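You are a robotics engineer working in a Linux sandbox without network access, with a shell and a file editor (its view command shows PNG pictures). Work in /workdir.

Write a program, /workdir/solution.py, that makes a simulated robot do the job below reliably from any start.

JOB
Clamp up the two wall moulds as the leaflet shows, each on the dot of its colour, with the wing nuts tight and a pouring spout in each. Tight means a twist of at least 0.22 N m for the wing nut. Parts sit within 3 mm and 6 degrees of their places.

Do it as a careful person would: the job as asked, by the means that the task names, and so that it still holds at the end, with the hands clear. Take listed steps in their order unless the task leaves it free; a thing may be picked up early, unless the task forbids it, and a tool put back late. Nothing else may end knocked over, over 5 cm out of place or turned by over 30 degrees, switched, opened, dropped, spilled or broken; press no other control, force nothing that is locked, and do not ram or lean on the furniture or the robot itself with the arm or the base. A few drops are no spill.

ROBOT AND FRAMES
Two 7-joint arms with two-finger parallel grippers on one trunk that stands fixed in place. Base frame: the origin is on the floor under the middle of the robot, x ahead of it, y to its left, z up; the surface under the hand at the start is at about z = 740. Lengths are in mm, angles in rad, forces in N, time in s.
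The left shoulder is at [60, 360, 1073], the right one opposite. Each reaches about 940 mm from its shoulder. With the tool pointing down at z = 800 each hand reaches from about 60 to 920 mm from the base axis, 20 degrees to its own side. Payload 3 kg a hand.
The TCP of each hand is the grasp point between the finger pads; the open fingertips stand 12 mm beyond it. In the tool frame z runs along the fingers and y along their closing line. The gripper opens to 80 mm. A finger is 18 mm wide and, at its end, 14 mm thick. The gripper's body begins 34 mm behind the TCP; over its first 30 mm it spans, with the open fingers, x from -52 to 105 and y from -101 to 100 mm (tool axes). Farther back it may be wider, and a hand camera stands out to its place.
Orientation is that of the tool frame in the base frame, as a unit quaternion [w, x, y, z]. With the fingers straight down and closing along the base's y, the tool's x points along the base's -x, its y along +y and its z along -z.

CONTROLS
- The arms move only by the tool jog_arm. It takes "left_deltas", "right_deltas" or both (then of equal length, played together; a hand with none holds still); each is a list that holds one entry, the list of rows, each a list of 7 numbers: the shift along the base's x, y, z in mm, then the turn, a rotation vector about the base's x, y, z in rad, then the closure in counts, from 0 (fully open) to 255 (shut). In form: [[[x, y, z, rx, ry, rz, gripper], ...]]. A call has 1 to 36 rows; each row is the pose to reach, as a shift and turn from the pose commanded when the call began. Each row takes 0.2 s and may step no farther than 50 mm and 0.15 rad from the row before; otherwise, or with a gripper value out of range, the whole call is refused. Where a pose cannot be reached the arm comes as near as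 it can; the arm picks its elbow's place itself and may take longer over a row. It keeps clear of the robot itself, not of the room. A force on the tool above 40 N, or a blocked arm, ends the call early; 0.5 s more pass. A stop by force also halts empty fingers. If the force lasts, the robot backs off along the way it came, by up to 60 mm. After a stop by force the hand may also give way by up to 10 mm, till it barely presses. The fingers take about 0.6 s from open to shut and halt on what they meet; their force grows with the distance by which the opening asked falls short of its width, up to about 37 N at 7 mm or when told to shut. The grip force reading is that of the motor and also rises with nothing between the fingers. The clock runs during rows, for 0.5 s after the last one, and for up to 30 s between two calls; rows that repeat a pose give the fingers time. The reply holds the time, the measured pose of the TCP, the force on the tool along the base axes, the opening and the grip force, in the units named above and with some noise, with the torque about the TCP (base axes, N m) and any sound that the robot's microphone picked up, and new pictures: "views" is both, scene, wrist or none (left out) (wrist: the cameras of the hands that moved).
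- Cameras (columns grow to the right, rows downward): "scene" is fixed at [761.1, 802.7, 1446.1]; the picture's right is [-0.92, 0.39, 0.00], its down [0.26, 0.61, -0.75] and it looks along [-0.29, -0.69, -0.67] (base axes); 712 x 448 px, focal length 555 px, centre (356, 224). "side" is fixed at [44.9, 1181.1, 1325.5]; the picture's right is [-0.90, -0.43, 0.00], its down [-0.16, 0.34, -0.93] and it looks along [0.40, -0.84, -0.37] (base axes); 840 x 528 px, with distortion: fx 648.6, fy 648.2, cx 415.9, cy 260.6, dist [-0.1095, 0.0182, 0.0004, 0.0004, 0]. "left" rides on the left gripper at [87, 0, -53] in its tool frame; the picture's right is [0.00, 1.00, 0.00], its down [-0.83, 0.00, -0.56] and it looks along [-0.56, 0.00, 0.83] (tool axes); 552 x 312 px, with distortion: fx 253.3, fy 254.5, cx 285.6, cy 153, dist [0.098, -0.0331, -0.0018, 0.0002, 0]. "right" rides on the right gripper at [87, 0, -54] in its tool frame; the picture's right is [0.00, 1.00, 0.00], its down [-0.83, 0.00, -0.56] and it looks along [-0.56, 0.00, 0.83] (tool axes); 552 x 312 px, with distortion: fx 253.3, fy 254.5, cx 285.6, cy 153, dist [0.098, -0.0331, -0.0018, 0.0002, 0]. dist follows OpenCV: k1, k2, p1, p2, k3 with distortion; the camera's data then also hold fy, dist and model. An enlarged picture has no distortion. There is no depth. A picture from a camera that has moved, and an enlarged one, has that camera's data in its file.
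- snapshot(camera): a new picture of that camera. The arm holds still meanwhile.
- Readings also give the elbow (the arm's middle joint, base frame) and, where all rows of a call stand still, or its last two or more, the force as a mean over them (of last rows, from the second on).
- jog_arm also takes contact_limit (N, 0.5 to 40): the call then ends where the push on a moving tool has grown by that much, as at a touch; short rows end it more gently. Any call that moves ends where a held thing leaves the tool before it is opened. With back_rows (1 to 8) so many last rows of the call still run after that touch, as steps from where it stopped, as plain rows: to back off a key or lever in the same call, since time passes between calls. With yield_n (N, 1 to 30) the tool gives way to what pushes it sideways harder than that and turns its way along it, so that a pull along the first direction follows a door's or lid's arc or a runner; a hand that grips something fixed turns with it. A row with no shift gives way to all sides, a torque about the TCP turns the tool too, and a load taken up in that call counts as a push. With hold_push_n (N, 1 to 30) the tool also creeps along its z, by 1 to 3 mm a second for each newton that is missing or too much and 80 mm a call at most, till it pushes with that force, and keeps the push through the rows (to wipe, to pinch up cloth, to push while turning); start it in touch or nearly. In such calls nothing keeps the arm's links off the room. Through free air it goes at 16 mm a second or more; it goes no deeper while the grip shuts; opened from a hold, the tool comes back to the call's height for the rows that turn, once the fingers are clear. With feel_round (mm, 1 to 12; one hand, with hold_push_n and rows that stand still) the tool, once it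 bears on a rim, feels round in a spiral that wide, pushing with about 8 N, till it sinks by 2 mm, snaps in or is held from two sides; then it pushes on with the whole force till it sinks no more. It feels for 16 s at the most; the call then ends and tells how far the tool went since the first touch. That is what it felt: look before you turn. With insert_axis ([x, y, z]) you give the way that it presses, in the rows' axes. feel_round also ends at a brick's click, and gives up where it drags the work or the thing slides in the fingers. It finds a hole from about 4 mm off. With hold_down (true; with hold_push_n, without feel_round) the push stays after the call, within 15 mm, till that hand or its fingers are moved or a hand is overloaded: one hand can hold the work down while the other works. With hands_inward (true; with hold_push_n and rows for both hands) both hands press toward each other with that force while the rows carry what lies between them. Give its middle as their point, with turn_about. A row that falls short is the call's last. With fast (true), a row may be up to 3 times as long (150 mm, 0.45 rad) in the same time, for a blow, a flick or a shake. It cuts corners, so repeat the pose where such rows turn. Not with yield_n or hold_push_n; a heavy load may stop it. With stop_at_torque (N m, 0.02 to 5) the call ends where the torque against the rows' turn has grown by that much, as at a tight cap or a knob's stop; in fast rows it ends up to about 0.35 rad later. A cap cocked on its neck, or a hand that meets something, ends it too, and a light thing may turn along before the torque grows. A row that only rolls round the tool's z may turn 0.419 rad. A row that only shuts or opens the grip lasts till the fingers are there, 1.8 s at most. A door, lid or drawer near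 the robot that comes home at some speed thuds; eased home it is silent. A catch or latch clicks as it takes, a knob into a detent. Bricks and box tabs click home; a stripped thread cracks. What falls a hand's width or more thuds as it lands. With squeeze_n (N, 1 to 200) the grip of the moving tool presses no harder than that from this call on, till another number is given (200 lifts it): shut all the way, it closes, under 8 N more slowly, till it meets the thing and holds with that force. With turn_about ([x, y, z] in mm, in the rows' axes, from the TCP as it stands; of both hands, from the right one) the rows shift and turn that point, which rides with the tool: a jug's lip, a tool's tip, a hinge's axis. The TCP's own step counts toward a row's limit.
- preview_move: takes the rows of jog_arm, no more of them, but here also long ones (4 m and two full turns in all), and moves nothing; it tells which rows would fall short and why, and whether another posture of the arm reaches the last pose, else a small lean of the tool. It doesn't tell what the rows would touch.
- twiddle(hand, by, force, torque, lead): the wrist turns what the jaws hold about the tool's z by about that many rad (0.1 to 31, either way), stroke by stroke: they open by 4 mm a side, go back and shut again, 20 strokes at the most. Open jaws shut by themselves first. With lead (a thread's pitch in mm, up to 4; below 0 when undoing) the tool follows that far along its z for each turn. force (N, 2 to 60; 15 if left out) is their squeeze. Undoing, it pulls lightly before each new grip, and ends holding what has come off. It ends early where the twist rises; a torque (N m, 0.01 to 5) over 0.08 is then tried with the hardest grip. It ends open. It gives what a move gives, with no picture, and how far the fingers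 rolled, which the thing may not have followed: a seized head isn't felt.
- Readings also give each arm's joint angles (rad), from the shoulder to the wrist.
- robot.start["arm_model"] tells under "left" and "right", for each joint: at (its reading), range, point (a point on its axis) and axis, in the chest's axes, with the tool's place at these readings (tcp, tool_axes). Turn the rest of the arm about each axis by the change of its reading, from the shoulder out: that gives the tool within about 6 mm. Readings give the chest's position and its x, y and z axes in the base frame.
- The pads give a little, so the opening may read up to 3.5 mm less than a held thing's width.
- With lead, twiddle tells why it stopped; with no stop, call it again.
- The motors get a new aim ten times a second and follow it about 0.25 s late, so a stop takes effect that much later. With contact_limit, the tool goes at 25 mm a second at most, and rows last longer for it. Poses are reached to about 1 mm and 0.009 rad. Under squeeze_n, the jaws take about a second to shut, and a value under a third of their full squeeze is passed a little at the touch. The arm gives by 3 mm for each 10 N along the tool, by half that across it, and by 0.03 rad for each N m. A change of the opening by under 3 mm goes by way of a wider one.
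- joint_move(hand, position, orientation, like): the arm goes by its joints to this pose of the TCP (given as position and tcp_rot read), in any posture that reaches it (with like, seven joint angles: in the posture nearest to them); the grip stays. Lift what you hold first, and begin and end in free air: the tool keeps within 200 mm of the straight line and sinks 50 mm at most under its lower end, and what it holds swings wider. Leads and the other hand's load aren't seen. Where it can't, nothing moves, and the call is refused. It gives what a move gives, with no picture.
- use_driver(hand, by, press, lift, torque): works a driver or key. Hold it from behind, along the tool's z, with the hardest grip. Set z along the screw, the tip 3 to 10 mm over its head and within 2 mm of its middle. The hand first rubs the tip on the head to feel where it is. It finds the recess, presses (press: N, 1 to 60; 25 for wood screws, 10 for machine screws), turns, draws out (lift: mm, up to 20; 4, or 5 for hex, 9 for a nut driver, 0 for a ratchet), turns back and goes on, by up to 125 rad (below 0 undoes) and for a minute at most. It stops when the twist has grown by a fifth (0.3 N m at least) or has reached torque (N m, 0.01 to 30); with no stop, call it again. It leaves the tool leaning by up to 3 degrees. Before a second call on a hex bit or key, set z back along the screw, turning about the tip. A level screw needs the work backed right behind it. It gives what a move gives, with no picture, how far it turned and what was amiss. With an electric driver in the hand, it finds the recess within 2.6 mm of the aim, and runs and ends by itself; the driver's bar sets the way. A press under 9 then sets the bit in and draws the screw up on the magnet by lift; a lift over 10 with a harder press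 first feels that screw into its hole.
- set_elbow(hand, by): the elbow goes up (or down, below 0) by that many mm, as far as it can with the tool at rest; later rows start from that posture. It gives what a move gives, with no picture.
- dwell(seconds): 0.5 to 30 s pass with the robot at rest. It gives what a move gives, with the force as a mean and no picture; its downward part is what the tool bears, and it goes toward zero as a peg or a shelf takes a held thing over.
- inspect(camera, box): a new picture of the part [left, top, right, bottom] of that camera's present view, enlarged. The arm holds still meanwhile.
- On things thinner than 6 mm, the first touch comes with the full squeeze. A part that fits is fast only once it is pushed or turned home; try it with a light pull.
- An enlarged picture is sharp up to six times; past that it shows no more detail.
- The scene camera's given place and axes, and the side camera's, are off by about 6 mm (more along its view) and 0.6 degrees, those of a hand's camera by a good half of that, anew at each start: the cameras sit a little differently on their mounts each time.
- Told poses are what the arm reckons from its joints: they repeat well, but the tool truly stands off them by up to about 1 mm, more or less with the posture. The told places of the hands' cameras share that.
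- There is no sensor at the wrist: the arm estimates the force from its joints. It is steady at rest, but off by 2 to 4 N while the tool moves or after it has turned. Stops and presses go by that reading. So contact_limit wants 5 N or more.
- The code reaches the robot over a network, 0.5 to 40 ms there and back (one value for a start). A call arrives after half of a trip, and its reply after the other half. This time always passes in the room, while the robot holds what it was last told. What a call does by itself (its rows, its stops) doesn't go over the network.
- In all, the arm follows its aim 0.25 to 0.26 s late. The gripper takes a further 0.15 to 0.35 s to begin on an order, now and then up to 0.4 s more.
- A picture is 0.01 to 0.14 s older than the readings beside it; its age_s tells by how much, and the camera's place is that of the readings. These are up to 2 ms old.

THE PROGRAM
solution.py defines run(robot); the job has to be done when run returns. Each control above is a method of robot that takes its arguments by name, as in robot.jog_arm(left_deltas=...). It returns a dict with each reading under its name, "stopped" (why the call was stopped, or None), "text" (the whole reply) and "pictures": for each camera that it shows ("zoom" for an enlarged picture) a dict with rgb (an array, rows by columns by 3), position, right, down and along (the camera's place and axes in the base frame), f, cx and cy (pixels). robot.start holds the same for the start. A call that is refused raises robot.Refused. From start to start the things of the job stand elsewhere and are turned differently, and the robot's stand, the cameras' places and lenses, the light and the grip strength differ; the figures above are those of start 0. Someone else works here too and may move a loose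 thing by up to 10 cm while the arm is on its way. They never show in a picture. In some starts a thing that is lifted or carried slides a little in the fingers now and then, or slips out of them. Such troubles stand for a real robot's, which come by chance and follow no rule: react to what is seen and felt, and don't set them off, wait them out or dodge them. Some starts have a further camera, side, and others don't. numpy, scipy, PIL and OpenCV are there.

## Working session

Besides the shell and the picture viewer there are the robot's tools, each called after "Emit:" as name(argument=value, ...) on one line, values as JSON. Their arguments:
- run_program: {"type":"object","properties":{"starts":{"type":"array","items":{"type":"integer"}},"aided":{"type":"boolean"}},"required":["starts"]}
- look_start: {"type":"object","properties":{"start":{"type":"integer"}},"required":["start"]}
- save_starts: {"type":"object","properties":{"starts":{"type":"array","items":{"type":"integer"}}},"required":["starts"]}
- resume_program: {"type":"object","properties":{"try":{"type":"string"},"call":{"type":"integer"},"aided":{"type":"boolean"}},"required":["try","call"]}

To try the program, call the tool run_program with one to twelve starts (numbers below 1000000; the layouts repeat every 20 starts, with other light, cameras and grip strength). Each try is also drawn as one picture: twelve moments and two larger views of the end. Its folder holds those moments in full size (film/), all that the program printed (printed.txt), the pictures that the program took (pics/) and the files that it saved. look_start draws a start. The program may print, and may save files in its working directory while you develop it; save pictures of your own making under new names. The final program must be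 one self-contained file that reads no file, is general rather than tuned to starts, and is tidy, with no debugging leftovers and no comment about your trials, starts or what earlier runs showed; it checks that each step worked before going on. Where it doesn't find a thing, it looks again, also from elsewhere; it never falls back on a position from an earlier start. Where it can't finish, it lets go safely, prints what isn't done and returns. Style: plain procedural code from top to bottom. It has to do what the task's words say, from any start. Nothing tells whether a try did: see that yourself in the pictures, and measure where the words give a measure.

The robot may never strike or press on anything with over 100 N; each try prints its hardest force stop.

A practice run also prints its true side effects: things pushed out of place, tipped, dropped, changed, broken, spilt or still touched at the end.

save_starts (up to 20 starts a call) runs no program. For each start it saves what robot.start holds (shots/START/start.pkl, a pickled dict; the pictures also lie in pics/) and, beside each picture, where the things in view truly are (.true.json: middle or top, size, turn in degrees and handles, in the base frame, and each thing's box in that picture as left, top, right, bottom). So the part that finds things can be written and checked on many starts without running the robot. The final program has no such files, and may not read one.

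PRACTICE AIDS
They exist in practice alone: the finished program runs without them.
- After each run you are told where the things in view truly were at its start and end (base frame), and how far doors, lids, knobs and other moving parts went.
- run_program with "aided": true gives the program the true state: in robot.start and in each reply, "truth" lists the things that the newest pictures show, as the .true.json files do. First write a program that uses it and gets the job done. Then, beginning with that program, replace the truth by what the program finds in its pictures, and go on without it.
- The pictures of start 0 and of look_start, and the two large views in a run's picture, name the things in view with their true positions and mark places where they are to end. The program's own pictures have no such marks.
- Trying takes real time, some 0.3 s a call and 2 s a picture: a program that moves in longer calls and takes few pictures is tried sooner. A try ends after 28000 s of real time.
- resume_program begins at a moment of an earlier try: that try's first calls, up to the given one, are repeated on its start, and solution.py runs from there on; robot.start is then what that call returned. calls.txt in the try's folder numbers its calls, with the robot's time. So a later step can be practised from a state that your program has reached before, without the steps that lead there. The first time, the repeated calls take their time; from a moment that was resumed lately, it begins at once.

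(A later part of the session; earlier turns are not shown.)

```bash
cd /workdir && cat src/e_vision.py src/f_room.py src/g_look.py
```

```text
# ---------------------------------------------------------------- pictures

def slopes_of(rgb, blur=0.9):
    """How brightness and colour change to the right and downward."""
    mix = np.array([[1 / 3, 1 / 3, 1 / 3], [1, -1, 0], [0.5, 0.5, -1]], np.float32)
    tones = cv2.GaussianBlur(rgb.astype(np.float32) @ mix.T / 130, (0, 0), blur)
    return [cv2.Sobel(tones, -1, *order, scale=1 / 8) for order in ((1, 0), (0, 1))]


def make_view(hand, picture):
    """A picture with its camera and with the fingers that stand near it."""
    camera = shift(*picture["position"])
    camera[:3, :3] = Rotation.from_matrix(np.column_stack([picture[k] for k in ("right", "down", "along")])).as_matrix()
    return {"hand": hand, "rgb": picture["rgb"], "slopes": slopes_of(picture["rgb"]), "tool": camera @ inv(MOUNT),
            "f": picture["f"], "centre": np.array([picture["cx"], picture["cy"]]) - 0.5,
            "near": fingers_at(camera @ inv(MOUNT), reading(hand, "opening"))}


def coarse(view, point, grain):
    """The view shrunk till a pixel covers grain mm at the point."""
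    scale = min(1.0, float(norm(point - camera_of(view)[:3, 3]) / view["f"] / grain))
    rgb = cv2.resize(view["rgb"], None, fx=scale, fy=scale, interpolation=cv2.INTER_AREA)
    return {**view, "rgb": rgb, "slopes": slopes_of(rgb), "f": scale * view["f"],
            "centre": scale * (view["centre"] + 0.5) - 0.5}


def camera_of(view):
    return view["tool"] @ state["mount"][view["hand"]]


def project(view, points, camera=None):
    seen = apply(inv(camera_of(view) if camera is None else camera), points)
    return view["centre"] + view["f"] * seen[..., :2] / np.maximum(seen[..., 2:], 1)


def back_project(view, pixels, height):
    """Where the rays through the pixels meet the level at that height."""
    camera = camera_of(view)
    flat = (np.asarray(pixels, float) - view["centre"]) / view["f"]
    rays = flat @ camera[:3, :2].T + camera[:3, 2]
    return camera[:3, 3] + rays * (height - camera[2, 3]) / rays[..., 2:]


def inside(view, pixels, border=2):
    return ((pixels > border) & (pixels < np.array(view["rgb"].shape[1::-1]) - 1 - border)).all(-1)


def sample(image, pixels):
    """Values of the image at a grid (rows by columns by 2) of pixels."""
    return cv2.remap(image, pixels.astype(np.float32), None, cv2.INTER_LINEAR, borderMode=cv2.BORDER_REPLICATE)


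def hidden(points, eye, things):
    """Which points have one of the things (pairs of shape and pose) between them and the eye."""
    result = np.zeros(len(points), bool)
    for shape, pose in things:
        own = apply(inv(pose), points)
        rays = unit(apply(inv(pose), eye) - own)
        for solid in shape["solids"]:
            off = solid["middle"] - own
            near = np.flatnonzero(((off ** 2).sum(1) - (off * rays).sum(1) ** 2 < solid["radius"] ** 2) & ~result)
            if len(near):
                depth = own[near] @ solid["planes"][:, :3].T + solid["planes"][:, 3] + 0.03
                rate = rays[near] @ solid["planes"][:, :3].T
                meet = -depth / np.where(np.abs(rate) < 1e-9, 1e-9, rate)
                result[near] = np.where(rate < 0, meet, 0).max(1) < np.where(rate >= 0, meet, np.inf).min(1)
    return result


def fingers_at(tool, opening):
    return [(SHAPES["finger"], tool @ turn(z=angle) @ shift(y=opening / 2)) for angle in (0, np.pi)]


def seen_edges(view, shape, pose, others=()):
    """Numbers of the shape's edge points that the view shows."""
    eye = camera_of(view)[:3, 3]
    rays = unit(apply(inv(pose), eye) - shape["points"])
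    one, two = (rays * shape["one"]).sum(1), (rays * shape["two"]).sum(1)
    points = apply(pose, shape["points"])
    facing = np.where(shape["sharp"], np.maximum(one, two) > 0.08, one * two < 0)
    chosen = np.flatnonzero(facing & inside(view, project(view, points), 4))
    return chosen[~hidden(points[chosen], eye, [(shape, pose), *view["near"], *others])]


def edge_pixels(view, points, ways):
    """Pixels of edge points, and the directions across the edges there."""
    pixels = project(view, points)
    along = unit(project(view, points + 0.1 * ways) - pixels)
    return pixels, along[..., ::-1] * [-1, 1]


def edge_strength(view, pixels, across):
    """How strongly the picture changes across, and not along, the edges at a grid of pixels."""
    right, down = (sample(slope, pixels) for slope in view["slopes"])
    x, y = across[..., :1].astype(np.float32), across[..., 1:].astype(np.float32)
    return norm(right * x + down * y) - 0.7 * norm(down * x - right * y)


def match_edges(view, shape, pose, chosen, reach):
    """For chosen edge points, the nearest clear edge of the picture within reach mm."""
    points = apply(pose, shape["points"][chosen])
    pixels, across = edge_pixels(view, points, shape["ways"][chosen] @ pose[:3, :3].T)
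    scale = view["f"] / np.median(norm(points - camera_of(view)[:3, 3]))
    span = int(np.clip(reach * scale, 3, 45))
    steps = np.arange(-span - 1, span + 2)
    strength = edge_strength(view, pixels[:, None] + steps[:, None] * across[:, None], across[:, None])
    before, here, after = strength[:, :-2], strength[:, 1:-1], strength[:, 2:]
    worth = np.where((here >= before) & (here > after) & (here > 0.008), here / (np.abs(here) + 0.04), 0)
    best = np.arange(len(chosen)), (worth * np.exp(-1.2 * (steps[1:-1] / span) ** 2)).argmax(1)
    bend = np.minimum(before[best] - 2 * here[best] + after[best], -1e-6)
    offset = steps[1:-1][best[1]] + np.clip((before[best] - after[best]) / (2 * bend), -0.5, 0.5)
    return {"view": view, "points": shape["points"][chosen], "pixels": pixels + offset[:, None] * across,
            "across": across, "worth": worth[best], "span": span, "scale": scale}


def match_views(shape, pose, views, others, reach):
    shown = [(view, seen_edges(view, shape, pose, others)) for view in views]
    return [match_edges(view, shape, pose, chosen, reach) for view, chosen in shown if len(chosen) > 12]


def misses(match, pose, camera=None):
    """How many pixels each edge point lies off its match."""
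    return ((project(match["view"], apply(pose, match["points"]), camera) - match["pixels"]) * match["across"]).sum(1)


def hits_of(match, pose):
    """Which edge points lie on their matches, but for a small shift of the whole picture."""
    miss, clear = misses(match, pose), match["worth"] > 0.2
    miss -= match["across"] @ np.linalg.lstsq(match["across"] * clear[:, None], miss * clear, rcond=None)[0]
    return (np.abs(miss) < 0.5 + 0.12 * match["scale"]) & clear


def adjust(residuals, matches, start, leeway):
    """Robust least squares over numbers that are expected within their leeway of zero."""
    worth = np.concatenate([match["worth"] for match in matches])
    soft = np.concatenate([np.full(len(match["worth"]), match["span"] / 4) for match in matches])
    values = start.copy()
    for _ in range(3):
        miss = residuals(values)
        rates = np.column_stack([(residuals(values + step) - miss) / 1e-4 for step in 1e-4 * np.eye(len(values))])
        weighted = rates.T * (0.3 * worth / (1 + (miss / soft) ** 2) ** 2 / soft ** 2)
        values -= np.linalg.solve(weighted @ rates + np.diag(leeway ** -2.0), weighted @ miss + values / leeway ** 2)
    return values


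def fit(shape, guess, views, others=(), reaches=(4, 2, 1, 0.5), leeway=(10, 10, 10, 0.3, 0.3, 0.3)):
    """The pose near the guess at which the shape's edges lie on those of the views, and which of them do."""
    step, matches = np.zeros(6), []
    for reach in reaches:
        matches = match_views(shape, nudge(guess, step), views, others, reach)
        if not matches:
            return guess, np.zeros(1, bool)
        step = adjust(lambda values: np.concatenate([misses(match, nudge(guess, values)) for match in matches]),
                      matches, step, leeway * shape["freedom"])
    pose = nudge(guess, step)
    return pose, np.concatenate([hits_of(match, pose) for match in matches])


def merit(found):
    """Edge points of a fit that the pictures bear out, less those that they do not."""
    return (found[1] - 0.4).sum()


def edge_scores(view, shape, poses, others):
    """How well the picture bears out the shape's edges at each of some poses that lie close together."""
    chosen = seen_edges(view, shape, poses[len(poses) // 2], others)
    chosen = chosen[::len(chosen) // 160 + 1]
    if len(chosen) < 12:
        return np.zeros(len(poses))
    ways = shape["ways"][chosen] @ poses[:, :3, :3].transpose(0, 2, 1)
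    pixels, across = edge_pixels(view, apply_all(poses, shape["points"][chosen]), ways)
    strength = np.maximum(edge_strength(view, pixels, across), 0) * inside(view, pixels)
    return (strength / (strength + 0.04)).mean(1)


def best_fit(shape, groups, views, others=(), spread=15.0, grain=1.0, **options):
    """The best fit from the likeliest guesses of each group, each shifted on the level by up to spread mm."""
    def rough_views(size):
        return [coarse(view, groups[0][0][:3, 3], size) for view in views]

    def likeliest(poses):
        scores = sum(edge_scores(view, shape, poses, others) for view in rough)
        return poses[scores.argmax()], scores.max()

    steps = np.linspace(-spread, spread, 2 * int(spread / 1.5 / grain) + 1)
    shifts = np.array([shift(*offset) for offset in grid(steps, steps, 0).reshape(-1, 3)])
    rough = rough_views(grain)
    starts = [pose for guesses in groups for pose, _ in
              sorted((likeliest(shifts @ guess) for guess in guesses), key=lambda entry: -entry[1])[:2]]
    middle, chance = shape["corners"].mean(0), np.random.default_rng(0)
    radius = norm(shape["corners"] - middle).max()
    for size in np.geomspace(grain, 0.35, 5):
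        rough = rough_views(size)
        steps = chance.normal(0, 0.7 * size, (100, 6)) * shape["freedom"] / np.repeat([1, radius], 3)
        jolts = np.array([nudge(shift(*middle), step) @ shift(*-middle) for step in (np.zeros(6), *steps)])
        ranked = sorted((likeliest(start @ jolts) for start in starts), key=lambda entry: -entry[1])
        starts = [pose for pose, _ in ranked[:max(3, 2 * len(ranked) // 3)]]
    return max((fit(shape, start, views, others, (1.5 * grain, grain, 1, 0.6), **options) for start in starts), key=merit)


# ---------------------------------------------------------------- room to move

MARGIN_COSTS = {1: 3.0, 2: 1.0, 4: 0.3, 6: 0.0}
BODY_MARGIN = 10
CRUISE = TABLE + 95
PARK = {hand: shift(400, 450 * SIDE[hand], 1020) @ DOWN for hand in HANDS}


def things(names):
    """Shapes and poses of those of the named things whose poses are known."""
    return [(shape_of(name), state["poses"][name]) for name in names if name in state["poses"]]


def all_but(*names):
    return things(name for name in state["poses"] if name not in names)


def loose():
    """The parts that are known to lie about."""
    return [name for name in PLACES if name in state["poses"] and name not in state["placed"]]


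def height_map(standing):
    """The height of the table and of the things that stand on it, for each square mm."""
    heights = np.full(AREA_HIGH - AREA_LOW, TABLE, np.float32)
    for shape, pose in standing:
        for solid in shape["solids"]:
            corners = apply(pose, solid["corners"])[:, :2]
            low, high = np.clip([np.floor(corners.min(0)), np.ceil(corners.max(0))], AREA_LOW, AREA_HIGH).astype(int)
            planes = solid["planes"] @ inv(pose)
            rising = planes[:, 2] >= 0
            cuts = -(grid(*map(np.arange, low, high), 0)[:, :, 0] @ planes[:, :3].T + planes[:, 3])
            cuts /= planes[:, 2] + np.where(rising, 1e-9, -1e-9)
            top, bottom = cuts[..., rising].min(-1), cuts[..., ~rising].max(-1)
            window = heights[tuple(map(slice, low - AREA_LOW, high - AREA_LOW))]
            window[...] = np.where(top > bottom, np.maximum(window, top), window)
    return heights


def widened(heights, margin):
    steps = np.arange(-margin, margin + 1)
    return cv2.dilate(heights, (np.hypot(steps, steps[:, None]) < margin + 0.5).astype(np.uint8))


def height_at(heights, points):
    cells = np.clip((points[..., :2] - AREA_LOW + 0.5).astype(int), 0, AREA_HIGH - AREA_LOW - 1)
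    return heights[cells[..., 0], cells[..., 1]]


def headroom(heights, points):
    """How far the lowest of the points is above what lies under it."""
    return (points[..., 2] - height_at(heights, points)).min(-1)


def on_table(points, border=0.0):
    """Which points are over the part of the table round the board where the work is done."""
    own = apply(inv(state["poses"]["board"]), points)
    return (np.abs(own[..., :2]) < [580 - border, 400 - border]).all(-1)


def obstacles(*but, more=()):
    """Height maps of all but the named things, widened by each of the margins."""
    heights = height_map([*all_but(*but), *more])
    return {margin: widened(heights, margin) for margin in (0, *MARGIN_COSTS, BODY_MARGIN)}


def levelled(name, pose):
    """The pose tipped about the thing's middle into the nearest way in which it can lie on level ground."""
    up = max((pose[:3, :3] @ attitude[2, :3] for attitude in ATTITUDES[kind_of(name)]), key=lambda up: up[2])
    middle = shift(*middle_of(name, pose))
    return middle @ turn(*unit(np.cross(up, UP)) * np.arccos(min(up[2], 1))) @ inv(middle) @ pose


def settled(name, pose):
    """A measured pose, rid of the small errors that would have the part hover over the ground or sink into it."""
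    ground, points = cv2.erode(height_map(things(["board"])), np.ones((5, 5))), skin_of(shape_of(name), 4)
    if abs(headroom(ground, apply(pose, points))) > 3.5:
        return pose
    if norm(apply(levelled(name, pose), points) - apply(pose, points)).max() < (3.5 if is_small(name) else 1.6):
        pose = levelled(name, pose)
    return shift(z=-headroom(ground, apply(pose, points))) @ pose


def way_out(tools):
    """The direction along the pads that is nearest to straight up."""
    return unit(UP - tools[..., 2, 1, None] * tools[..., :3, 1])


def finger_skins(gaps):
    one = FINGER_SKIN + np.reshape(gaps, (-1, 1, 1)) * [0, 0.5, 0]
    return np.concatenate([one, one * [1, -1, 1]], 1)


def rate(tools, widths, maps):
    """What it costs each hand to stand at tool poses round things so wide (inf: no way), and the openings to use."""
    cramped, gaps = np.full(len(tools), np.inf), widths + 2.0
    clear = np.flatnonzero((tools[:, 2, 2] < -0.35) & (np.abs(tools[:, 2, 1]) < 0.5))
    body = apply_all(tools[clear], BODY_SKIN)
    clear = clear[(headroom(maps[BODY_MARGIN], body) > 3) & on_table(body[:, ::7]).all(1)]
    for margin, cost in MARGIN_COSTS.items():
        fingers = apply_all(tools[clear], finger_skins(widths[clear] + 2 * margin))
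        fingers = np.hstack([fingers, fingers + 12 * way_out(tools[clear])[:, None]])
        clear = clear[headroom(maps[margin], fingers) > -0.5]
        cramped[clear], gaps[clear] = cost, widths[clear] + 2 * margin
    costs, clear = np.full((2, len(tools)), np.inf), np.flatnonzero(np.isfinite(cramped))
    for cost, hand in zip(costs, HANDS if len(clear) else ()):
        joints, reached = solve_arm(hand, np.vstack([tools[clear], shift(z=90) @ tools[clear]]))
        across = -SIDE[hand] * apply_all(tools[clear], BODY_SKIN[::7])[..., 1]
        able = reached.reshape(2, -1).all(0) & (across.max(1) < 320)
        strain = 2 * np.maximum(0, 1.1 - joints[:len(clear), 3]) + (across.mean(1) + 600) / 2000
        cost[clear[able]] = (cramped[clear] + strain + np.arccos(-tools[clear, 2, 2].clip(-1, 1)))[able]
    return costs, gaps


def load_of(hand, tool):
    """Shape and pose of what the hand holds, if anything, with the tool at this pose."""
    return [(shape_of(name), tool @ seat) for holder, (name, seat, _) in state["held"].items() if holder == hand]


def cruise_room(hand, tools):
    """How far the hand and its load are above the height that is safe for free moves, at each tool pose."""
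    load = [apply(pose, skin_of(shape, 12)) for shape, pose in load_of(hand, np.eye(4))]
    points = np.vstack([BODY_SKIN, *finger_skins([0, 40, 80])[:, ::3], *load])
    heights = np.maximum(cv2.dilate(height_map(all_but()), np.ones((27, 27))) + 10, CRUISE)
    return headroom(heights, apply_all(np.array(tools), points))


def travel(hand, target):
    """Takes the hand to the target over the top of all that stands on the table, with the other hand parked."""
    other = HANDS[hand == "left"]
    if target is not PARK[hand] and norm((state["aim"][other] - PARK[other])[:3, 3]) > 20:
        travel(other, PARK[other])
    start = state["aim"][hand]
    way = np.array(between(hand, start, target, np.linspace(0, 1, 40)))
    level = (way[:, 2, 3] - cruise_room(hand, way)).max()
    corners = [shift(z=level - pose[2, 3]) @ pose for pose in (start, target) if pose[2, 3] < level - 1]
    if move(hand, *corners, target)["stopped"] or norm((tool_pose(hand) - target)[:3, 3]) > 5:
        raise Trouble(f"the {hand} hand was stopped on its way ({state['reading']['stopped']})")

def picture(hand, points, margin=6):
    """A view of the hand's camera, enlarged to the part that holds the points."""
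    lens = state["lens"][hand]
    size = np.array(lens["rgb"].shape[1::-1], float)
    seen = apply(inv(tool_pose(hand) @ state["mount"][hand]), points)
    rays = np.clip(seen / np.maximum(seen[:, 2:], 1), [-1.3, -1.3, 1], [1.3, 1.3, 1])
    matrix = np.array([[lens["f"], 0, lens["cx"]], [0, lens.get("fy", lens["f"]), lens["cy"]], [0, 0, 1]])
    pixels = cv2.projectPoints(rays, np.zeros(3), np.zeros(3), matrix, lens.get("dist"))[0][:, 0]
    low, high = np.clip(pixels.min(0) - margin, 0, size), np.clip(pixels.max(0) + margin, 0, size)
    extent = size * np.clip(((high - low) / size).max(), 1 / 6, 1)
    corner = np.clip((low + high - extent) / 2, 0, size - extent)
    reply = call("inspect", camera=hand, box=[int(round(value)) for value in (*corner, *(corner + extent))])
    return make_view(hand, reply["pictures"]["zoom"])


def look(hand, point, distance, half, yaw=0.0, lean=0.0, side=0.0):
    """A view of what lies within half (x, y, z) of the point, from as near to the asked direction as the arm gets."""
    eye = turn(z=yaw) @ turn(x=side) @ turn(y=0.5 - lean) @ DOWN @ shift(*-MOUNT[:3, 3])
    eye = eye @ shift(*distance * np.array([np.sin(0.5), 0, -np.cos(0.5)]))
    hinge = unit(np.cross(UP, state["arms"][hand]["points"][0] - point))
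    tools = np.array([shift(*point) @ turn(*hinge * tip) @ eye for tip in np.arange(0, 1.0, 0.08)])
    joints, reached = solve_arm(hand, tools)
    usable = np.flatnonzero(reached & (joints[:, 3] > 0.9) & (cruise_room(hand, tools) > 0))
    if not len(usable):
        return []
    travel(hand, tools[usable[0]])
    return [picture(hand, point + box(-1, 1, -1, 1, -1, 1) * half)]


def look_twice(point, distance, half):
    hand = looker(point)
    return [view for side in (0.3, -0.3) for view in look(hand, point, distance, half, lean=0.35, side=side * SIDE[hand])]


def looker(point):
    """The free hand that is best placed to look at the point."""
    def effort(hand):
        parked = norm((state["aim"][hand] - PARK[hand])[:3, 3]) < 20
        return 1000 * (hand in state["held"]) + 120 * parked - SIDE[hand] * point[1]
    return min(HANDS, key=effort)


def calibrate(hand):
    """Finds how the hand's camera truly sits on it, from views of the plate from all sides."""
    shape, guess, side = SHAPES["plate"], state["poses"]["plate"], SIDE[hand]
    near = np.sign(guess[1, 0]) * side
    views = []
    for x, distance, yaw, lean, aside in ((60, 200, 1.4, 0.4, 0), (90, 190, 0, 0.5, -0.3), (0, 320, 0, 0.3, 0),
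                                          (30, 190, 0, 0.3, 0.3), (50, 200, -1.6, 0.4, 0), (40, 300, -2.9, 0, 0),
                                          (70, 200, -2.9, 0.2, 0)):
        views += look(hand, apply(guess, [near * x, 0, 25]), distance, (70, 70, 20), side * yaw, lean, side * aside)
    if len(views) < 5:
        raise Trouble(f"the {hand} hand could not look at the plate from enough sides")

    def residuals(values):
        return np.concatenate([misses(match, nudge(guess, values[:6]), match["view"]["tool"] @ nudge(MOUNT, values[6:]))
                               for match in matches])

    starts = [shift(z=z) @ guess @ turn(z=yaw) for z in (-12, 0, 12) for yaw in np.linspace(-0.06, 0.06, 5)]
    fits = [best_fit(shape, [starts], [view], spread=22, grain=1.4) for view in views]
    good = 0.8 * max(hits.mean() for _, hits in fits)
    matches = [{**match, "span": 40} for view, (pose, hits) in zip(views, fits) if hits.mean() > good
               for match in match_views(shape, pose, [view], (), 1)]
    steps = np.zeros(12)
    for reach in (3, 2, 1.5, 1, 0.7, 0.5):
        if len(matches) < 2:
            break
        steps = adjust(residuals, matches, steps, np.repeat([100, 1, 30, 0.05], 3))
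        state["mount"][hand] = nudge(MOUNT, steps[6:])
        matches = match_views(shape, nudge(guess, steps[:6]), views, (), reach)
    if not accept("plate", [fit(shape, nudge(guess, steps[:6]), views, reaches=(0.5,))], 0.42):
        state["mount"][hand] = MOUNT
        raise Trouble(f"the {hand} camera's views of the plate do not agree")
    state["calibrated"].add(hand)


def assembly():
    return joined([(SHAPES["plate"], np.eye(4)), *((shape_of(name), pose) for name, pose in state["placed"].items())])


def accept(name, fits, least):
    """Notes the best of the fits as the thing's pose if a large enough share of its edges is seen."""
    good = [found for found in fits if found[1].mean() > least]
    if good:
        pose = max(good, key=merit)[0]
        state["poses"][name] = settled(name, pose) if name in PLACES else pose
    if good and name == "plate":
        state["poses"].update({part: state["poses"]["plate"] @ pose for part, pose in state["placed"].items()})
    return bool(good)


def sight_plate(hand, tool, place, half):
    """Measures the plate round a place on it from two sides, with the hand turned as it will be at the tool pose."""
    whole, plate = assembly(), state["poses"]["plate"]
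    wanted = np.abs(whole["points"][:, 0] - place[0, 3]) < half
    steps = np.arange(-135, 136, 45)
    tools = np.array([shift(*offset) @ tool for offset in grid(steps, steps, 0).reshape(-1, 3)])
    tools[:, 2, 3] += np.maximum(70, -cruise_room(hand, tools))
    tools = tools[solve_arm(hand, tools)[1]]
    lens, scores, views = state["lens"][hand], [], []
    for pose in tools:
        view = {**lens, "hand": hand, "tool": pose, "centre": np.array([lens["cx"], lens["cy"]]),
                "near": fingers_at(pose, reading(hand, "opening")) + load_of(hand, pose)}
        scores.append(wanted[seen_edges(view, whole, plate)].sum() / norm((camera_of(view) - plate @ place)[:3, 3]))
    first = tools[np.argmax(scores)]
    second = tools[np.argmax(scores * (norm(tools[:, :3, 3] - first[:3, 3]) > 85))]
    for pose in sorted((first, second), key=lambda pose: norm((pose - state["aim"][hand])[:3, 3])):
        travel(hand, pose)
        views.append(picture(hand, apply(plate, whole["points"][wanted])))
        views[-1]["near"] += load_of(hand, views[-1]["tool"])
    if not accept("plate", [best_fit(whole, [[plate]], views, spread=4.5)], 0.35):
        raise Trouble("the plate is no longer where it was")
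```

```bash
cd /workdir && cat src/h_find.py src/i_plan.py
```

```text
# ---------------------------------------------------------------- finding things in pictures

CELL = 4
CELLS = grid(*map(np.arange, AREA_LOW, AREA_HIGH, (CELL, CELL)), 0)[:, :, 0]
# Range of hue in degrees and of strength, for each material.
COLOURS = {"grey": (-181, 181, -1, 0.12), "pink": (-40, 10, 0.2, 9), "brown": (16, 42, 0.22, 9),
           "amber": (55, 88, 0.65, 9), "blue": (-175, -115, 0.2, 9)}


def chroma(view):
    return -np.diff(np.log(cv2.blur(view["rgb"], (3, 3)).astype(np.float32) + 5), axis=2)


def colour_cast(views):
    """The tint that grey has in these views."""
    tints = np.concatenate([chroma(view)[::4, ::4].reshape(-1, 2) for view in views])
    cast = np.array([0.0, 0.03])
    for width in (0.14, 0.08):
        cast = np.median([cast, *tints[norm(tints - cast) < width]], 0)
    return cast


def covered(view, things):
    """The pixels of the view that the things cover."""
    mask = np.zeros(view["rgb"].shape[:2], np.uint8)
    for shape, pose in things:
        for solid in shape["solids"]:
            pixels = np.clip(project(view, apply(pose, solid["corners"])), -2e4, 2e4)
            cv2.fillConvexPoly(mask, cv2.convexHull(pixels.round().astype(np.int32)), 1)
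    return mask


def colour_map(views, colour, height):
    """For each cell of the table, the share of the views that show the colour at that height above it."""
    low, high, weak, strong = COLOURS[colour]
    votes, voters = np.zeros((2, *CELLS.shape[:2]), np.float32)
    for view in views:
        tint = chroma(view) - state["cast"][view["hand"]]
        hue = np.degrees(np.arctan2(tint[..., 1], tint[..., 0]))
        mask = (hue > low) & (hue < high) & (norm(tint) > weak) & (norm(tint) < strong)
        mask &= covered(view, things(["leaflet"])) == 0
        pixels = project(view, CELLS + (TABLE + height) * UP)
        votes += inside(view, pixels) * sample(cv2.blur(mask.astype(np.float32), (3, 3)), pixels)
        voters += inside(view, pixels)
    return votes / np.maximum(voters, 1) * (on_table(CELLS, 50) if "board" in state["poses"] else 1)


def peaks(scores, least, count, apart):
    """The cells with the highest scores that lie so far apart."""
    cells = []
    while len(cells) < count and scores.max() > least:
        cells.append(np.unravel_index(scores.argmax(), scores.shape))
        scores = np.where(norm(CELLS - CELLS[cells[-1]]) < apart, least, scores)
    return cells


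def patches(marks, yaws, count, apart):
    """Level poses at which the marks (map, place along x, length, width) best lie on patches of their maps."""
    scores = np.zeros((len(yaws), *CELLS.shape[:2]), np.float32)
    for shares, x, length, width in marks:
        half = int((np.hypot(abs(x) + length / 2, width / 2) + 20) / CELL)
        steps = CELL * np.arange(-half, half + 1)
        for score, yaw in zip(scores, yaws):
            own = apply(shift(-x) @ turn(z=-yaw), grid(steps, steps, 0)[:, :, 0])
            out = (np.abs(own[..., :2]) - [length / 2, width / 2]).max(-1)
            body, rim = out <= 0, (out > 2) & (out < 12)
            kernel = (body / body.sum() - 0.6 * rim / rim.sum()) / len(marks)
            score += cv2.filter2D(shares, -1, kernel, borderType=cv2.BORDER_CONSTANT)
    best = scores.argmax(0)
    return [shift(*CELLS[cell]) @ turn(z=yaws[best[cell]]) for cell in peaks(scores.max(0), 0.2, count, apart)]


def missing(names):
    return [name for name in names if name not in state["poses"] and name not in dict.fromkeys(
        held[0] for held in state["held"].values())]


def showing(views, point, border=20):
    return [view for view in views if inside(view, project(view, point), border)]


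def find_furniture(views):
    """Finds the work board, which lies across in front of the robot, and the leaflet that stands behind it."""
    level = {"reaches": (16, 10, 6, 3, 2), "leeway": (20, 20, 0.001, 1e-5, 1e-5, 0.1)}
    state["poses"].pop("leaflet", None)
    grey = colour_map(views, "grey", 8)
    guesses = patches([(grey, 0, 660, 300)], np.linspace(-0.6, 0.6, 31) - np.pi / 2, 1, 0)
    if accept("board", [fit(SHAPES["board"], shift(z=TABLE) @ guess, views, **level) for guess in guesses], 0.08):
        board = state["poses"]["board"]
        behind = apply(inv(board), CELLS)[..., 1]
        marks = [(grey * (behind > 158) * (behind < 250), 0, 425, 24)]
        guesses = patches(marks, yaw_of(board) + np.linspace(-0.1, 0.1, 11), 4, 12)
        accept("leaflet", [fit(SHAPES["leaflet"], guess @ shift(0, y, TABLE), views, **level)
                           for guess in guesses for y in (-12, -35)], 0.08)


def find_plate(views):
    """Finds the plate by the colours of its dots, or of what has been put on them."""
    if "bar" in state["placed"]:
        marks = [(colour_map(views, "brown", 70), 0, 270, 50)]
        guesses = [guess @ turn(z=yaw) for guess in patches(marks, circle(60, np.pi), 1, 0) for yaw in circle(2)]
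        guesses = [guess for guess in guesses if guess[:3, 0] @ state["poses"]["bar"][:3, 0] * state["placed"]["bar"][0, 0] > 0]
    else:
        marks = [(colour_map(views, colour, 45), x, 85, 55) if f"{colour} keyed half" in state["placed"]
                 else (colour_map(views, colour, 22), x, 23, 23) for colour, x in DOTS.items()]
        guesses = patches(marks, circle(90), 2, 30)
    whole = assembly()
    return accept("plate", [fit(whole, shift(z=TABLE + height) @ guess, views, reaches=(10, 7, 5, 3, 2, 1))
                            for guess in guesses for height in (3, BOARD_HEIGHT)], 0.12)


def find_flat_parts(names, colour, views):
    """Finds the mould halves of one colour, or the bar, as plain blocks; their marks then tell which is which."""
    length, width, height = (270, 50, BAR_HEIGHT) if names == ["bar"] else (85, 55, HALF_HEIGHT)
    block = make_shape([box(-1, 1, -1, 1, -1, 1) * [length, width, height] / 2])
    for patch in patches([(colour_map(views, colour, 25), 0, length, width)], circle(45, np.pi), 3, length / 2):
        if not missing(names) or any(norm(patch[:2, 3] - pose[:2, 3]) < 15 for _, pose in things(names)):
            continue
        under = apply(patch, grid(np.linspace(-0.4, 0.4, 25) * length, np.linspace(-0.4, 0.4, 5) * width, 0))
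        guess = shift(z=height_at(height_map(all_but()), under).mean() + 3 + height / 2) @ patch
        middle, others = guess[:3, 3], all_but("board")
        half = np.ptp(apply(guess, block["corners"]), axis=0) / 2 + 8
        near = look_twice(middle, 200 + length / 2, half)
        if not near:
            continue
        leans = (0, 0), (0.2, 0), (-0.2, 0), (0, 15 / length), (0, -15 / length)
        groups = [[guess @ turn(z=yaw) @ turn(*lean) for yaw in (-0.04, 0, 0.04)] for lean in leans]
        pose = fit(block, best_fit(block, groups, near[:1], others, 18, 2)[0], near, others, (6, 4, 3, 2, 1))[0]
        guesses = [pose @ turn(z=yaw) @ attitude @ shift(z=-height / 2)
                   for attitude in ATTITUDES[kind_of(names[0])][:2] for yaw in circle(2)]
        fits = [(name, fit(shape_of(name), guess, near, others, (1.5, 1, 1))) for name in missing(names) for guess in guesses]
        name, found = max(fits, key=lambda entry: merit(entry[1]))
        accept(name, [found], 0.45)


def odd_spots(views, count):
    """Places where the views show crossing edges that no known thing accounts for, the plainest first."""
    known = all_but()
    votes, voters = np.zeros((2, *CELLS.shape[:2]), np.float32)
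    ground = height_at(cv2.erode(height_map(known), np.ones((13, 13))), CELLS)
    for view in views:
        weight = 1 - 0.7 * covered(view, all_but("board")).astype(np.float32)
        marks = [apply(pose, shape["points"][seen_edges(view, shape, pose)]) for shape, pose in known]
        for pixel in project(view, np.vstack(marks)).round().astype(int).tolist():
            cv2.circle(weight, pixel, 5, 0, -1)
        weight[cv2.dilate(covered(view, things(["leaflet"]) + view["near"]), np.ones((15, 15))) > 0] = 0
        right, down = slopes_of(view["rgb"], 1.3)
        xx, xy, yy = (cv2.GaussianBlur((a * b).sum(2) * weight, (0, 0), 8)
                      for a, b in ((right, right), (right, down), (down, down)))
        crossing = np.sqrt(np.maximum((xx + yy) / 2 - np.hypot((xx - yy) / 2, xy), 0))
        pixels = project(view, CELLS + (ground[..., None] + 10) * UP)
        votes += inside(view, pixels, 12) * sample(crossing, pixels)
        voters += inside(view, pixels, 12)
    return [CELLS[cell] for cell in peaks(votes / np.maximum(voters, 1) * on_table(CELLS, 50), 0.008, count, 24)]


def fit_small_part(name, spot, views):
    """Fits of a nut or a spout near the spot, for the ways in which it may lie."""
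    steps = np.arange(-15, 16, 2)
    around = height_at(height_map(all_but(name)), spot + grid(steps, steps, 0))
    grounds = {round(height) for height in np.percentile(around, (15, 65), method="nearest")}
    fits = []
    for attitude in ATTITUDES[kind_of(name)]:
        yaws = circle(24) if abs(attitude[2, 2]) < 0.99 else circle(12 if "nut" in name else 1, np.pi)
        groups = [[resting(name, turn(z=yaw) @ attitude, (*spot[:2], ground)) for yaw in yaws] for ground in grounds]
        if views and all(hits.mean() < 0.66 for _, hits in fits):
            fits.append(best_fit(shape_of(name), groups, views, all_but(name)))
    return fits


def find_small_parts(names, spots):
    for spot in spots:
        known = [middle_of(name, state["poses"][name]) for name in named("nut") + named("spout") if name in state["poses"]]
        if missing(names) and all(norm((middle - spot)[:2]) > 18 for middle in known):
            near = look_twice(spot + (TABLE + 25) * UP, 220, (35, 35, 25))
            name = missing(names)[0]
            accept(name, fit_small_part(name, spot, near), 0.46)


def look_again(name):
    """Measures a part that has just been let go, and gives the views of it."""
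    pose = state["poses"].pop(name)
    middle, half = middle_of(name, pose), np.ptp(apply(pose, shape_of(name)["corners"]), axis=0) / 2 + 25
    views = look_twice(middle, 170 + half.max(), half)
    groups = [[pose @ turn(z=yaw)] for yaw in np.linspace(-0.4, 0.4, 1 if is_small(name) else 9) * (not is_small(name))]
    fits = [best_fit(shape_of(name), groups, views, all_but(), spread=9)] if views else []
    if is_small(name) and all(hits.mean() < 0.6 for _, hits in fits):
        fits += fit_small_part(name, middle * [1, 1, 0], views)
    if not accept(name, fits, 0.46):
        raise Trouble(f"the {name} is not where it was left")
    return views


def survey(offset=0.0):
    """Looks over the whole table, makes sure of the things that are known and finds those that are not."""
    stations = [np.array([x + offset, y, TABLE + 10]) for k, y in enumerate((-290 - abs(offset), 15, 320 + abs(offset)))
                for x in (470, 650, 830)[::(-1) ** k]]
    views = [view for point in stations for view in look(looker(point), point, 410, (130, 230, 0))]
    if len(state["calibrated"]) < 2:
        state["cast"] = {hand: colour_cast([view for view in views if view["hand"] == hand]) for hand in HANDS}
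        find_furniture(views)
        if missing(["board", "leaflet"]) or not find_plate(views):
            raise Trouble("the board, the leaflet or the plate is not to be seen")
        for hand in HANDS:
            calibrate(hand)
        find_furniture(views)
    elif not find_plate(views):
        raise Trouble("the plate is not to be seen")
    for name in [name for name in PLACES if name in state["poses"] and name not in state["placed"]]:
        pose = state["poses"].pop(name)
        accept(name, [fit(shape_of(name), pose, showing(views, pose[:3, 3], 0), all_but(), (2, 1))], 0.45)
    for colour, word in (*zip(DOTS, DOTS), ("brown", "bar")):
        if missing(named(word)):
            find_flat_parts(named(word), colour, views)
    cups = patches([(colour_map(views, "amber", 36), 0, 27, 27)], [0], 4, 26)
    find_small_parts(named("spout"), [cup[:3, 3] for cup in cups])
    find_small_parts(named("nut"), odd_spots(views, 7))


# ---------------------------------------------------------------- choosing grasps

def pinches(name, width, points, yaws, pads):
    """Grasps that pinch a part at one of its points with one spot (x, z) of the pads, from any pitch that is possible.

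    Points and spots come with a cost."""
    hand, part = make_shape(HAND_BODIES, spacing=50), skin_of(shape_of(name), 1.2 if width < 40 else 4)
    grasps = []
    for (*point, one), yaw, pitch, (x, z, two) in itertools.product(points, yaws, circle(24), pads):
        tool = shift(*point) @ turn(z=yaw) @ turn(y=pitch) @ DOWN @ shift(-x, 0, -z)
        own = apply(inv(tool), part)
        gripped = np.r_[0, own[(np.abs(own[:, 0]) < 8.8) & (np.abs(own[:, 2] - 2.3) < 9.3), 1]]
        if max(abs(gripped.max() - width / 2), abs(gripped.min() + width / 2)) < 0.8 and all(
                (own[::9] @ solid["planes"][:, :3].T + solid["planes"][:, 3]).max(1).min() > 6 for solid in hand["solids"]):
            grasps.append((tool, width, one + two))
    return grasps


HUB_GRASP, SWEEP, NUT_GAP = 15.0, 1.9, 48.0
ACROSS = circle(2) + np.pi / 2
TIP_PADS = [(0, 4.4, 0), (0, 7, 0.4), (-4, 6.4, 0.2), (4, 6.4, 0.2), (-6, 8.5, 0.8), (6, 8.5, 0.8)]
# For each kind of part: the tool's poses in the part's axes, the widths between the pads and the costs.
GRASPS = {kind: tuple(map(np.array, zip(*grasps))) for kind, grasps in {
    "half": pinches("pink keyed half", 55.0, [(x, 0, 9, abs(x) / 30) for x in (0, -12, 12, -28, 28)], circle(2),
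                    [(0, 5, 0), (0, 10, 0.5), (0, 13, 1.5), (0, 15.5, 3)]),
    "bar": pinches("bar", 50.0, [(x, 0, 6, abs(x) / 20) for x in (0, -20, 20, -40, 40)], circle(2),
                   [(0, 7.5, 0), (0, 11, 1.5)]),
    "nut": pinches("nut", 16.0, [(0, 0, 6, 0)], circle(2), [(0, HUB_GRASP - 6, 0)])
    + pinches("nut", 3.4, [(x, 0, 16, 0.5) for x in (-14, 14)], circle(2), [(0, 9, 0), (0, 10.5, 1)])
    + pinches("nut", 36.0, [(0, 0, 13, 0)], ACROSS, TIP_PADS)
    + pinches("nut", 35.0, [(0, 0, 13, 1)], [*ACROSS - 0.36, *ACROSS + 0.36], TIP_PADS),
    "spout": pinches("spout", 30.0, [(0, 0, 39, 0)], circle(12), [(0, 2, 0), (0, 7, 0.5)]),
}.items()}


def stud_tool(hand, plate, name, angle, height=BAR_TOP):
    """The tool round a nut at this height on its stud, turned by an angle from the middle of the wrist's range."""
    yaw = angle - SIDE[hand] * np.pi / 2 - yaw_of(plate)
    return plate @ shift(PLACES[name][0, 3], 0, height + HUB_GRASP) @ turn(z=yaw) @ DOWN


def sweep_costs(plates, name, maps):
    """What it costs each hand to turn a nut, for each pose of the plate."""
    costs = []
    for k, hand in enumerate(HANDS):
        tools = np.array([stud_tool(hand, plate, name, angle) for plate in plates for angle in np.linspace(-SWEEP, SWEEP, 9)])
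        costs.append(rate(tools, np.full(len(tools), NUT_GAP), maps)[0][k].reshape(len(plates), -1).max(1))
    return np.array(costs)


def goals(name):
    """The poses on the plate that are all as good as the part's place. A nut is set on so that half a turn can follow."""
    if "nut" in name:
        yaws = circle(2) - yaw_of(state["poses"]["plate"])
    else:
        yaws = circle(1 if "keyed" in name else 12 if "spout" in name else 2)
    return np.array([PLACES[name] @ turn(z=yaw) for yaw in yaws])


def grasp_costs(poses, grasps, maps):
    """Costs (by hand, pose and grasp) and openings (by pose and grasp) for a part at each of the poses."""
    tools, widths, extra = grasps
    rated = [rate((poses[k:k + 20, None] @ tools).reshape(-1, 4, 4), np.tile(widths, len(poses[k:k + 20])), maps)
             for k in range(0, len(poses), 20)]
    costs, gaps = (np.hstack(parts) for parts in zip(*rated))
    return costs.reshape(2, len(poses), -1) + extra, gaps.reshape(len(poses), -1)


def goal_costs(name, grasps, maps):
    """The same for a part at its goals. A nut has to be held by its hub, from above, with room to turn it."""
    plate = state["poses"]["plate"]
    costs, gaps = grasp_costs(plate @ goals(name), grasps, maps)
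    if "nut" in name:
        for cost, hand, sweep in zip(costs, HANDS, sweep_costs([plate], name, maps)):
            off = inv(stud_tool(hand, plate, name, np.pi / 2, PLACES[name][2, 3])) @ plate @ goals(name)[:, None] @ grasps[0]
            cost += np.where((off[..., 0, 0] > 0.8) & (off[..., 2, 2] > 0.975) & (norm(off[..., :2, 3]) < 7), sweep, np.inf)
    return costs, gaps


def rests(name, maps, every):
    """Pairs of poses on free, level ground near the robot: where the part can be let go, and how it then lies."""
    attitudes, points = ATTITUDES[kind_of(name)], skin_of(shape_of(name), 8)
    pairs = [(attitude, attitude) for attitude in attitudes["spout" in name:]]
    if kind_of(name) in ("nut", "half"):
        pairs += [(turn(*unit(rotvec(attitudes[2])) * tilt), turn()) for tilt in (-0.52, -0.26, 0.26, 0.52)]
    spots = grid(np.arange(400, 800, 20), np.arange(-440, 441, 20), 0).reshape(-1, 3)
    spots = spots[on_table(spots, 90)]
    spots[:, 2] = height_at(maps[0], spots)
    crowd = height_at(cv2.blur(maps[BODY_MARGIN], (120, 120)), spots) - spots[:, 2]
    spots = spots[np.argsort(norm(spots[:, :2] - [560, 0]) + 25 * np.abs(crowd))]
    spots, lowest, result = spots[spots[:, 2] < TABLE + BOARD_HEIGHT + 2], cv2.erode(maps[0], np.ones((21, 21))), []
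    for (put, rest), yaw in itertools.product(pairs if every else pairs[:1], circle(8)):
        under = apply(resting(name, turn(z=yaw) @ put, np.zeros(3)), points) + spots[:, None]
        free = spots[height_at(maps[BODY_MARGIN], under).max(1) < height_at(lowest, under).min(1) + 1]
        for spot in [*free[:1], *free[norm(free - free[:1]) > 150][:1]]:
            result.append([resting(name, turn(z=yaw) @ attitude, spot) for attitude in (put, rest)])
    if not result:
        raise Trouble(f"there is no room to put the {name} down")
    return np.array(result)


def plan(name, direct=True):
    """Hand, grasp and stops for a part, or None if there is no way.

    Stops are the poses, with their onward costs, at which it may be put down if it cannot go to its place at once."""
    maps, grasps = obstacles(name), GRASPS[kind_of(name)]
    here = grasp_costs(state["poses"][name][None], grasps, maps)[0][:, 0]
    onward = goal_costs(name, grasps, obstacles(*loose()))[0].min(1)
    total, stops = here + onward + (0 if direct else np.inf), None
    for every in (False, True):
        if np.isfinite(here.min() + onward.min()) and total.min() > here.min() + (30 if every else 7):
            pairs = rests(name, maps, every)
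            put, take = (grasp_costs(pairs[:, k], grasps, maps)[0] for k in (0, 1))
            for _ in range(4):
                rest = (take + onward[:, None]).min((0, 2)) + 4 + 4 * norm((pairs[:, 0] - pairs[:, 1])[:, :3, 2])
                by_stop = (put + rest[:, None]).min(1)
                onward = np.minimum(onward, by_stop)
            if (here + by_stop).min() < total.min():
                total, stops = here + by_stop, (pairs[:, 0], rest)
    hand, grasp = np.unravel_index(total.argmin(), total.shape)
    return (HANDS[hand], grasp, stops) if np.isfinite(total).any() else None


def graspable(name, maps):
    return np.isfinite(grasp_costs(state["poses"][name][None], GRASPS[kind_of(name)], maps)[0]).any()


def slides(name, maps):
    """Poses on level ground to which a thing can be slid in a straight line."""
    pose = levelled(name, state["poses"][name])
    points, lowest = apply(pose, skin_of(shape_of(name), 5)), cv2.erode(maps[0], np.ones((3, 3)))
    poses = []
    for angle in circle(24):
        offsets = np.outer(np.arange(0, 160, 5), turn(z=angle)[:3, 0])
        ground = height_at(lowest, points + offsets[:, None])
        blocked = np.cumsum(np.diff(ground.max(1)) > 2)
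        poses += [shift(*offsets[k]) @ shift(z=ground[k].max() - points[:, 2].min()) @ pose
                  for k in (3, 4, 6, 9, 13, 18, 24, 30) if not blocked[k] and np.ptp(ground[k]) < 2]
    if not poses:
        raise Trouble(f"the {name} is hemmed in")
    return np.array(poses)
```

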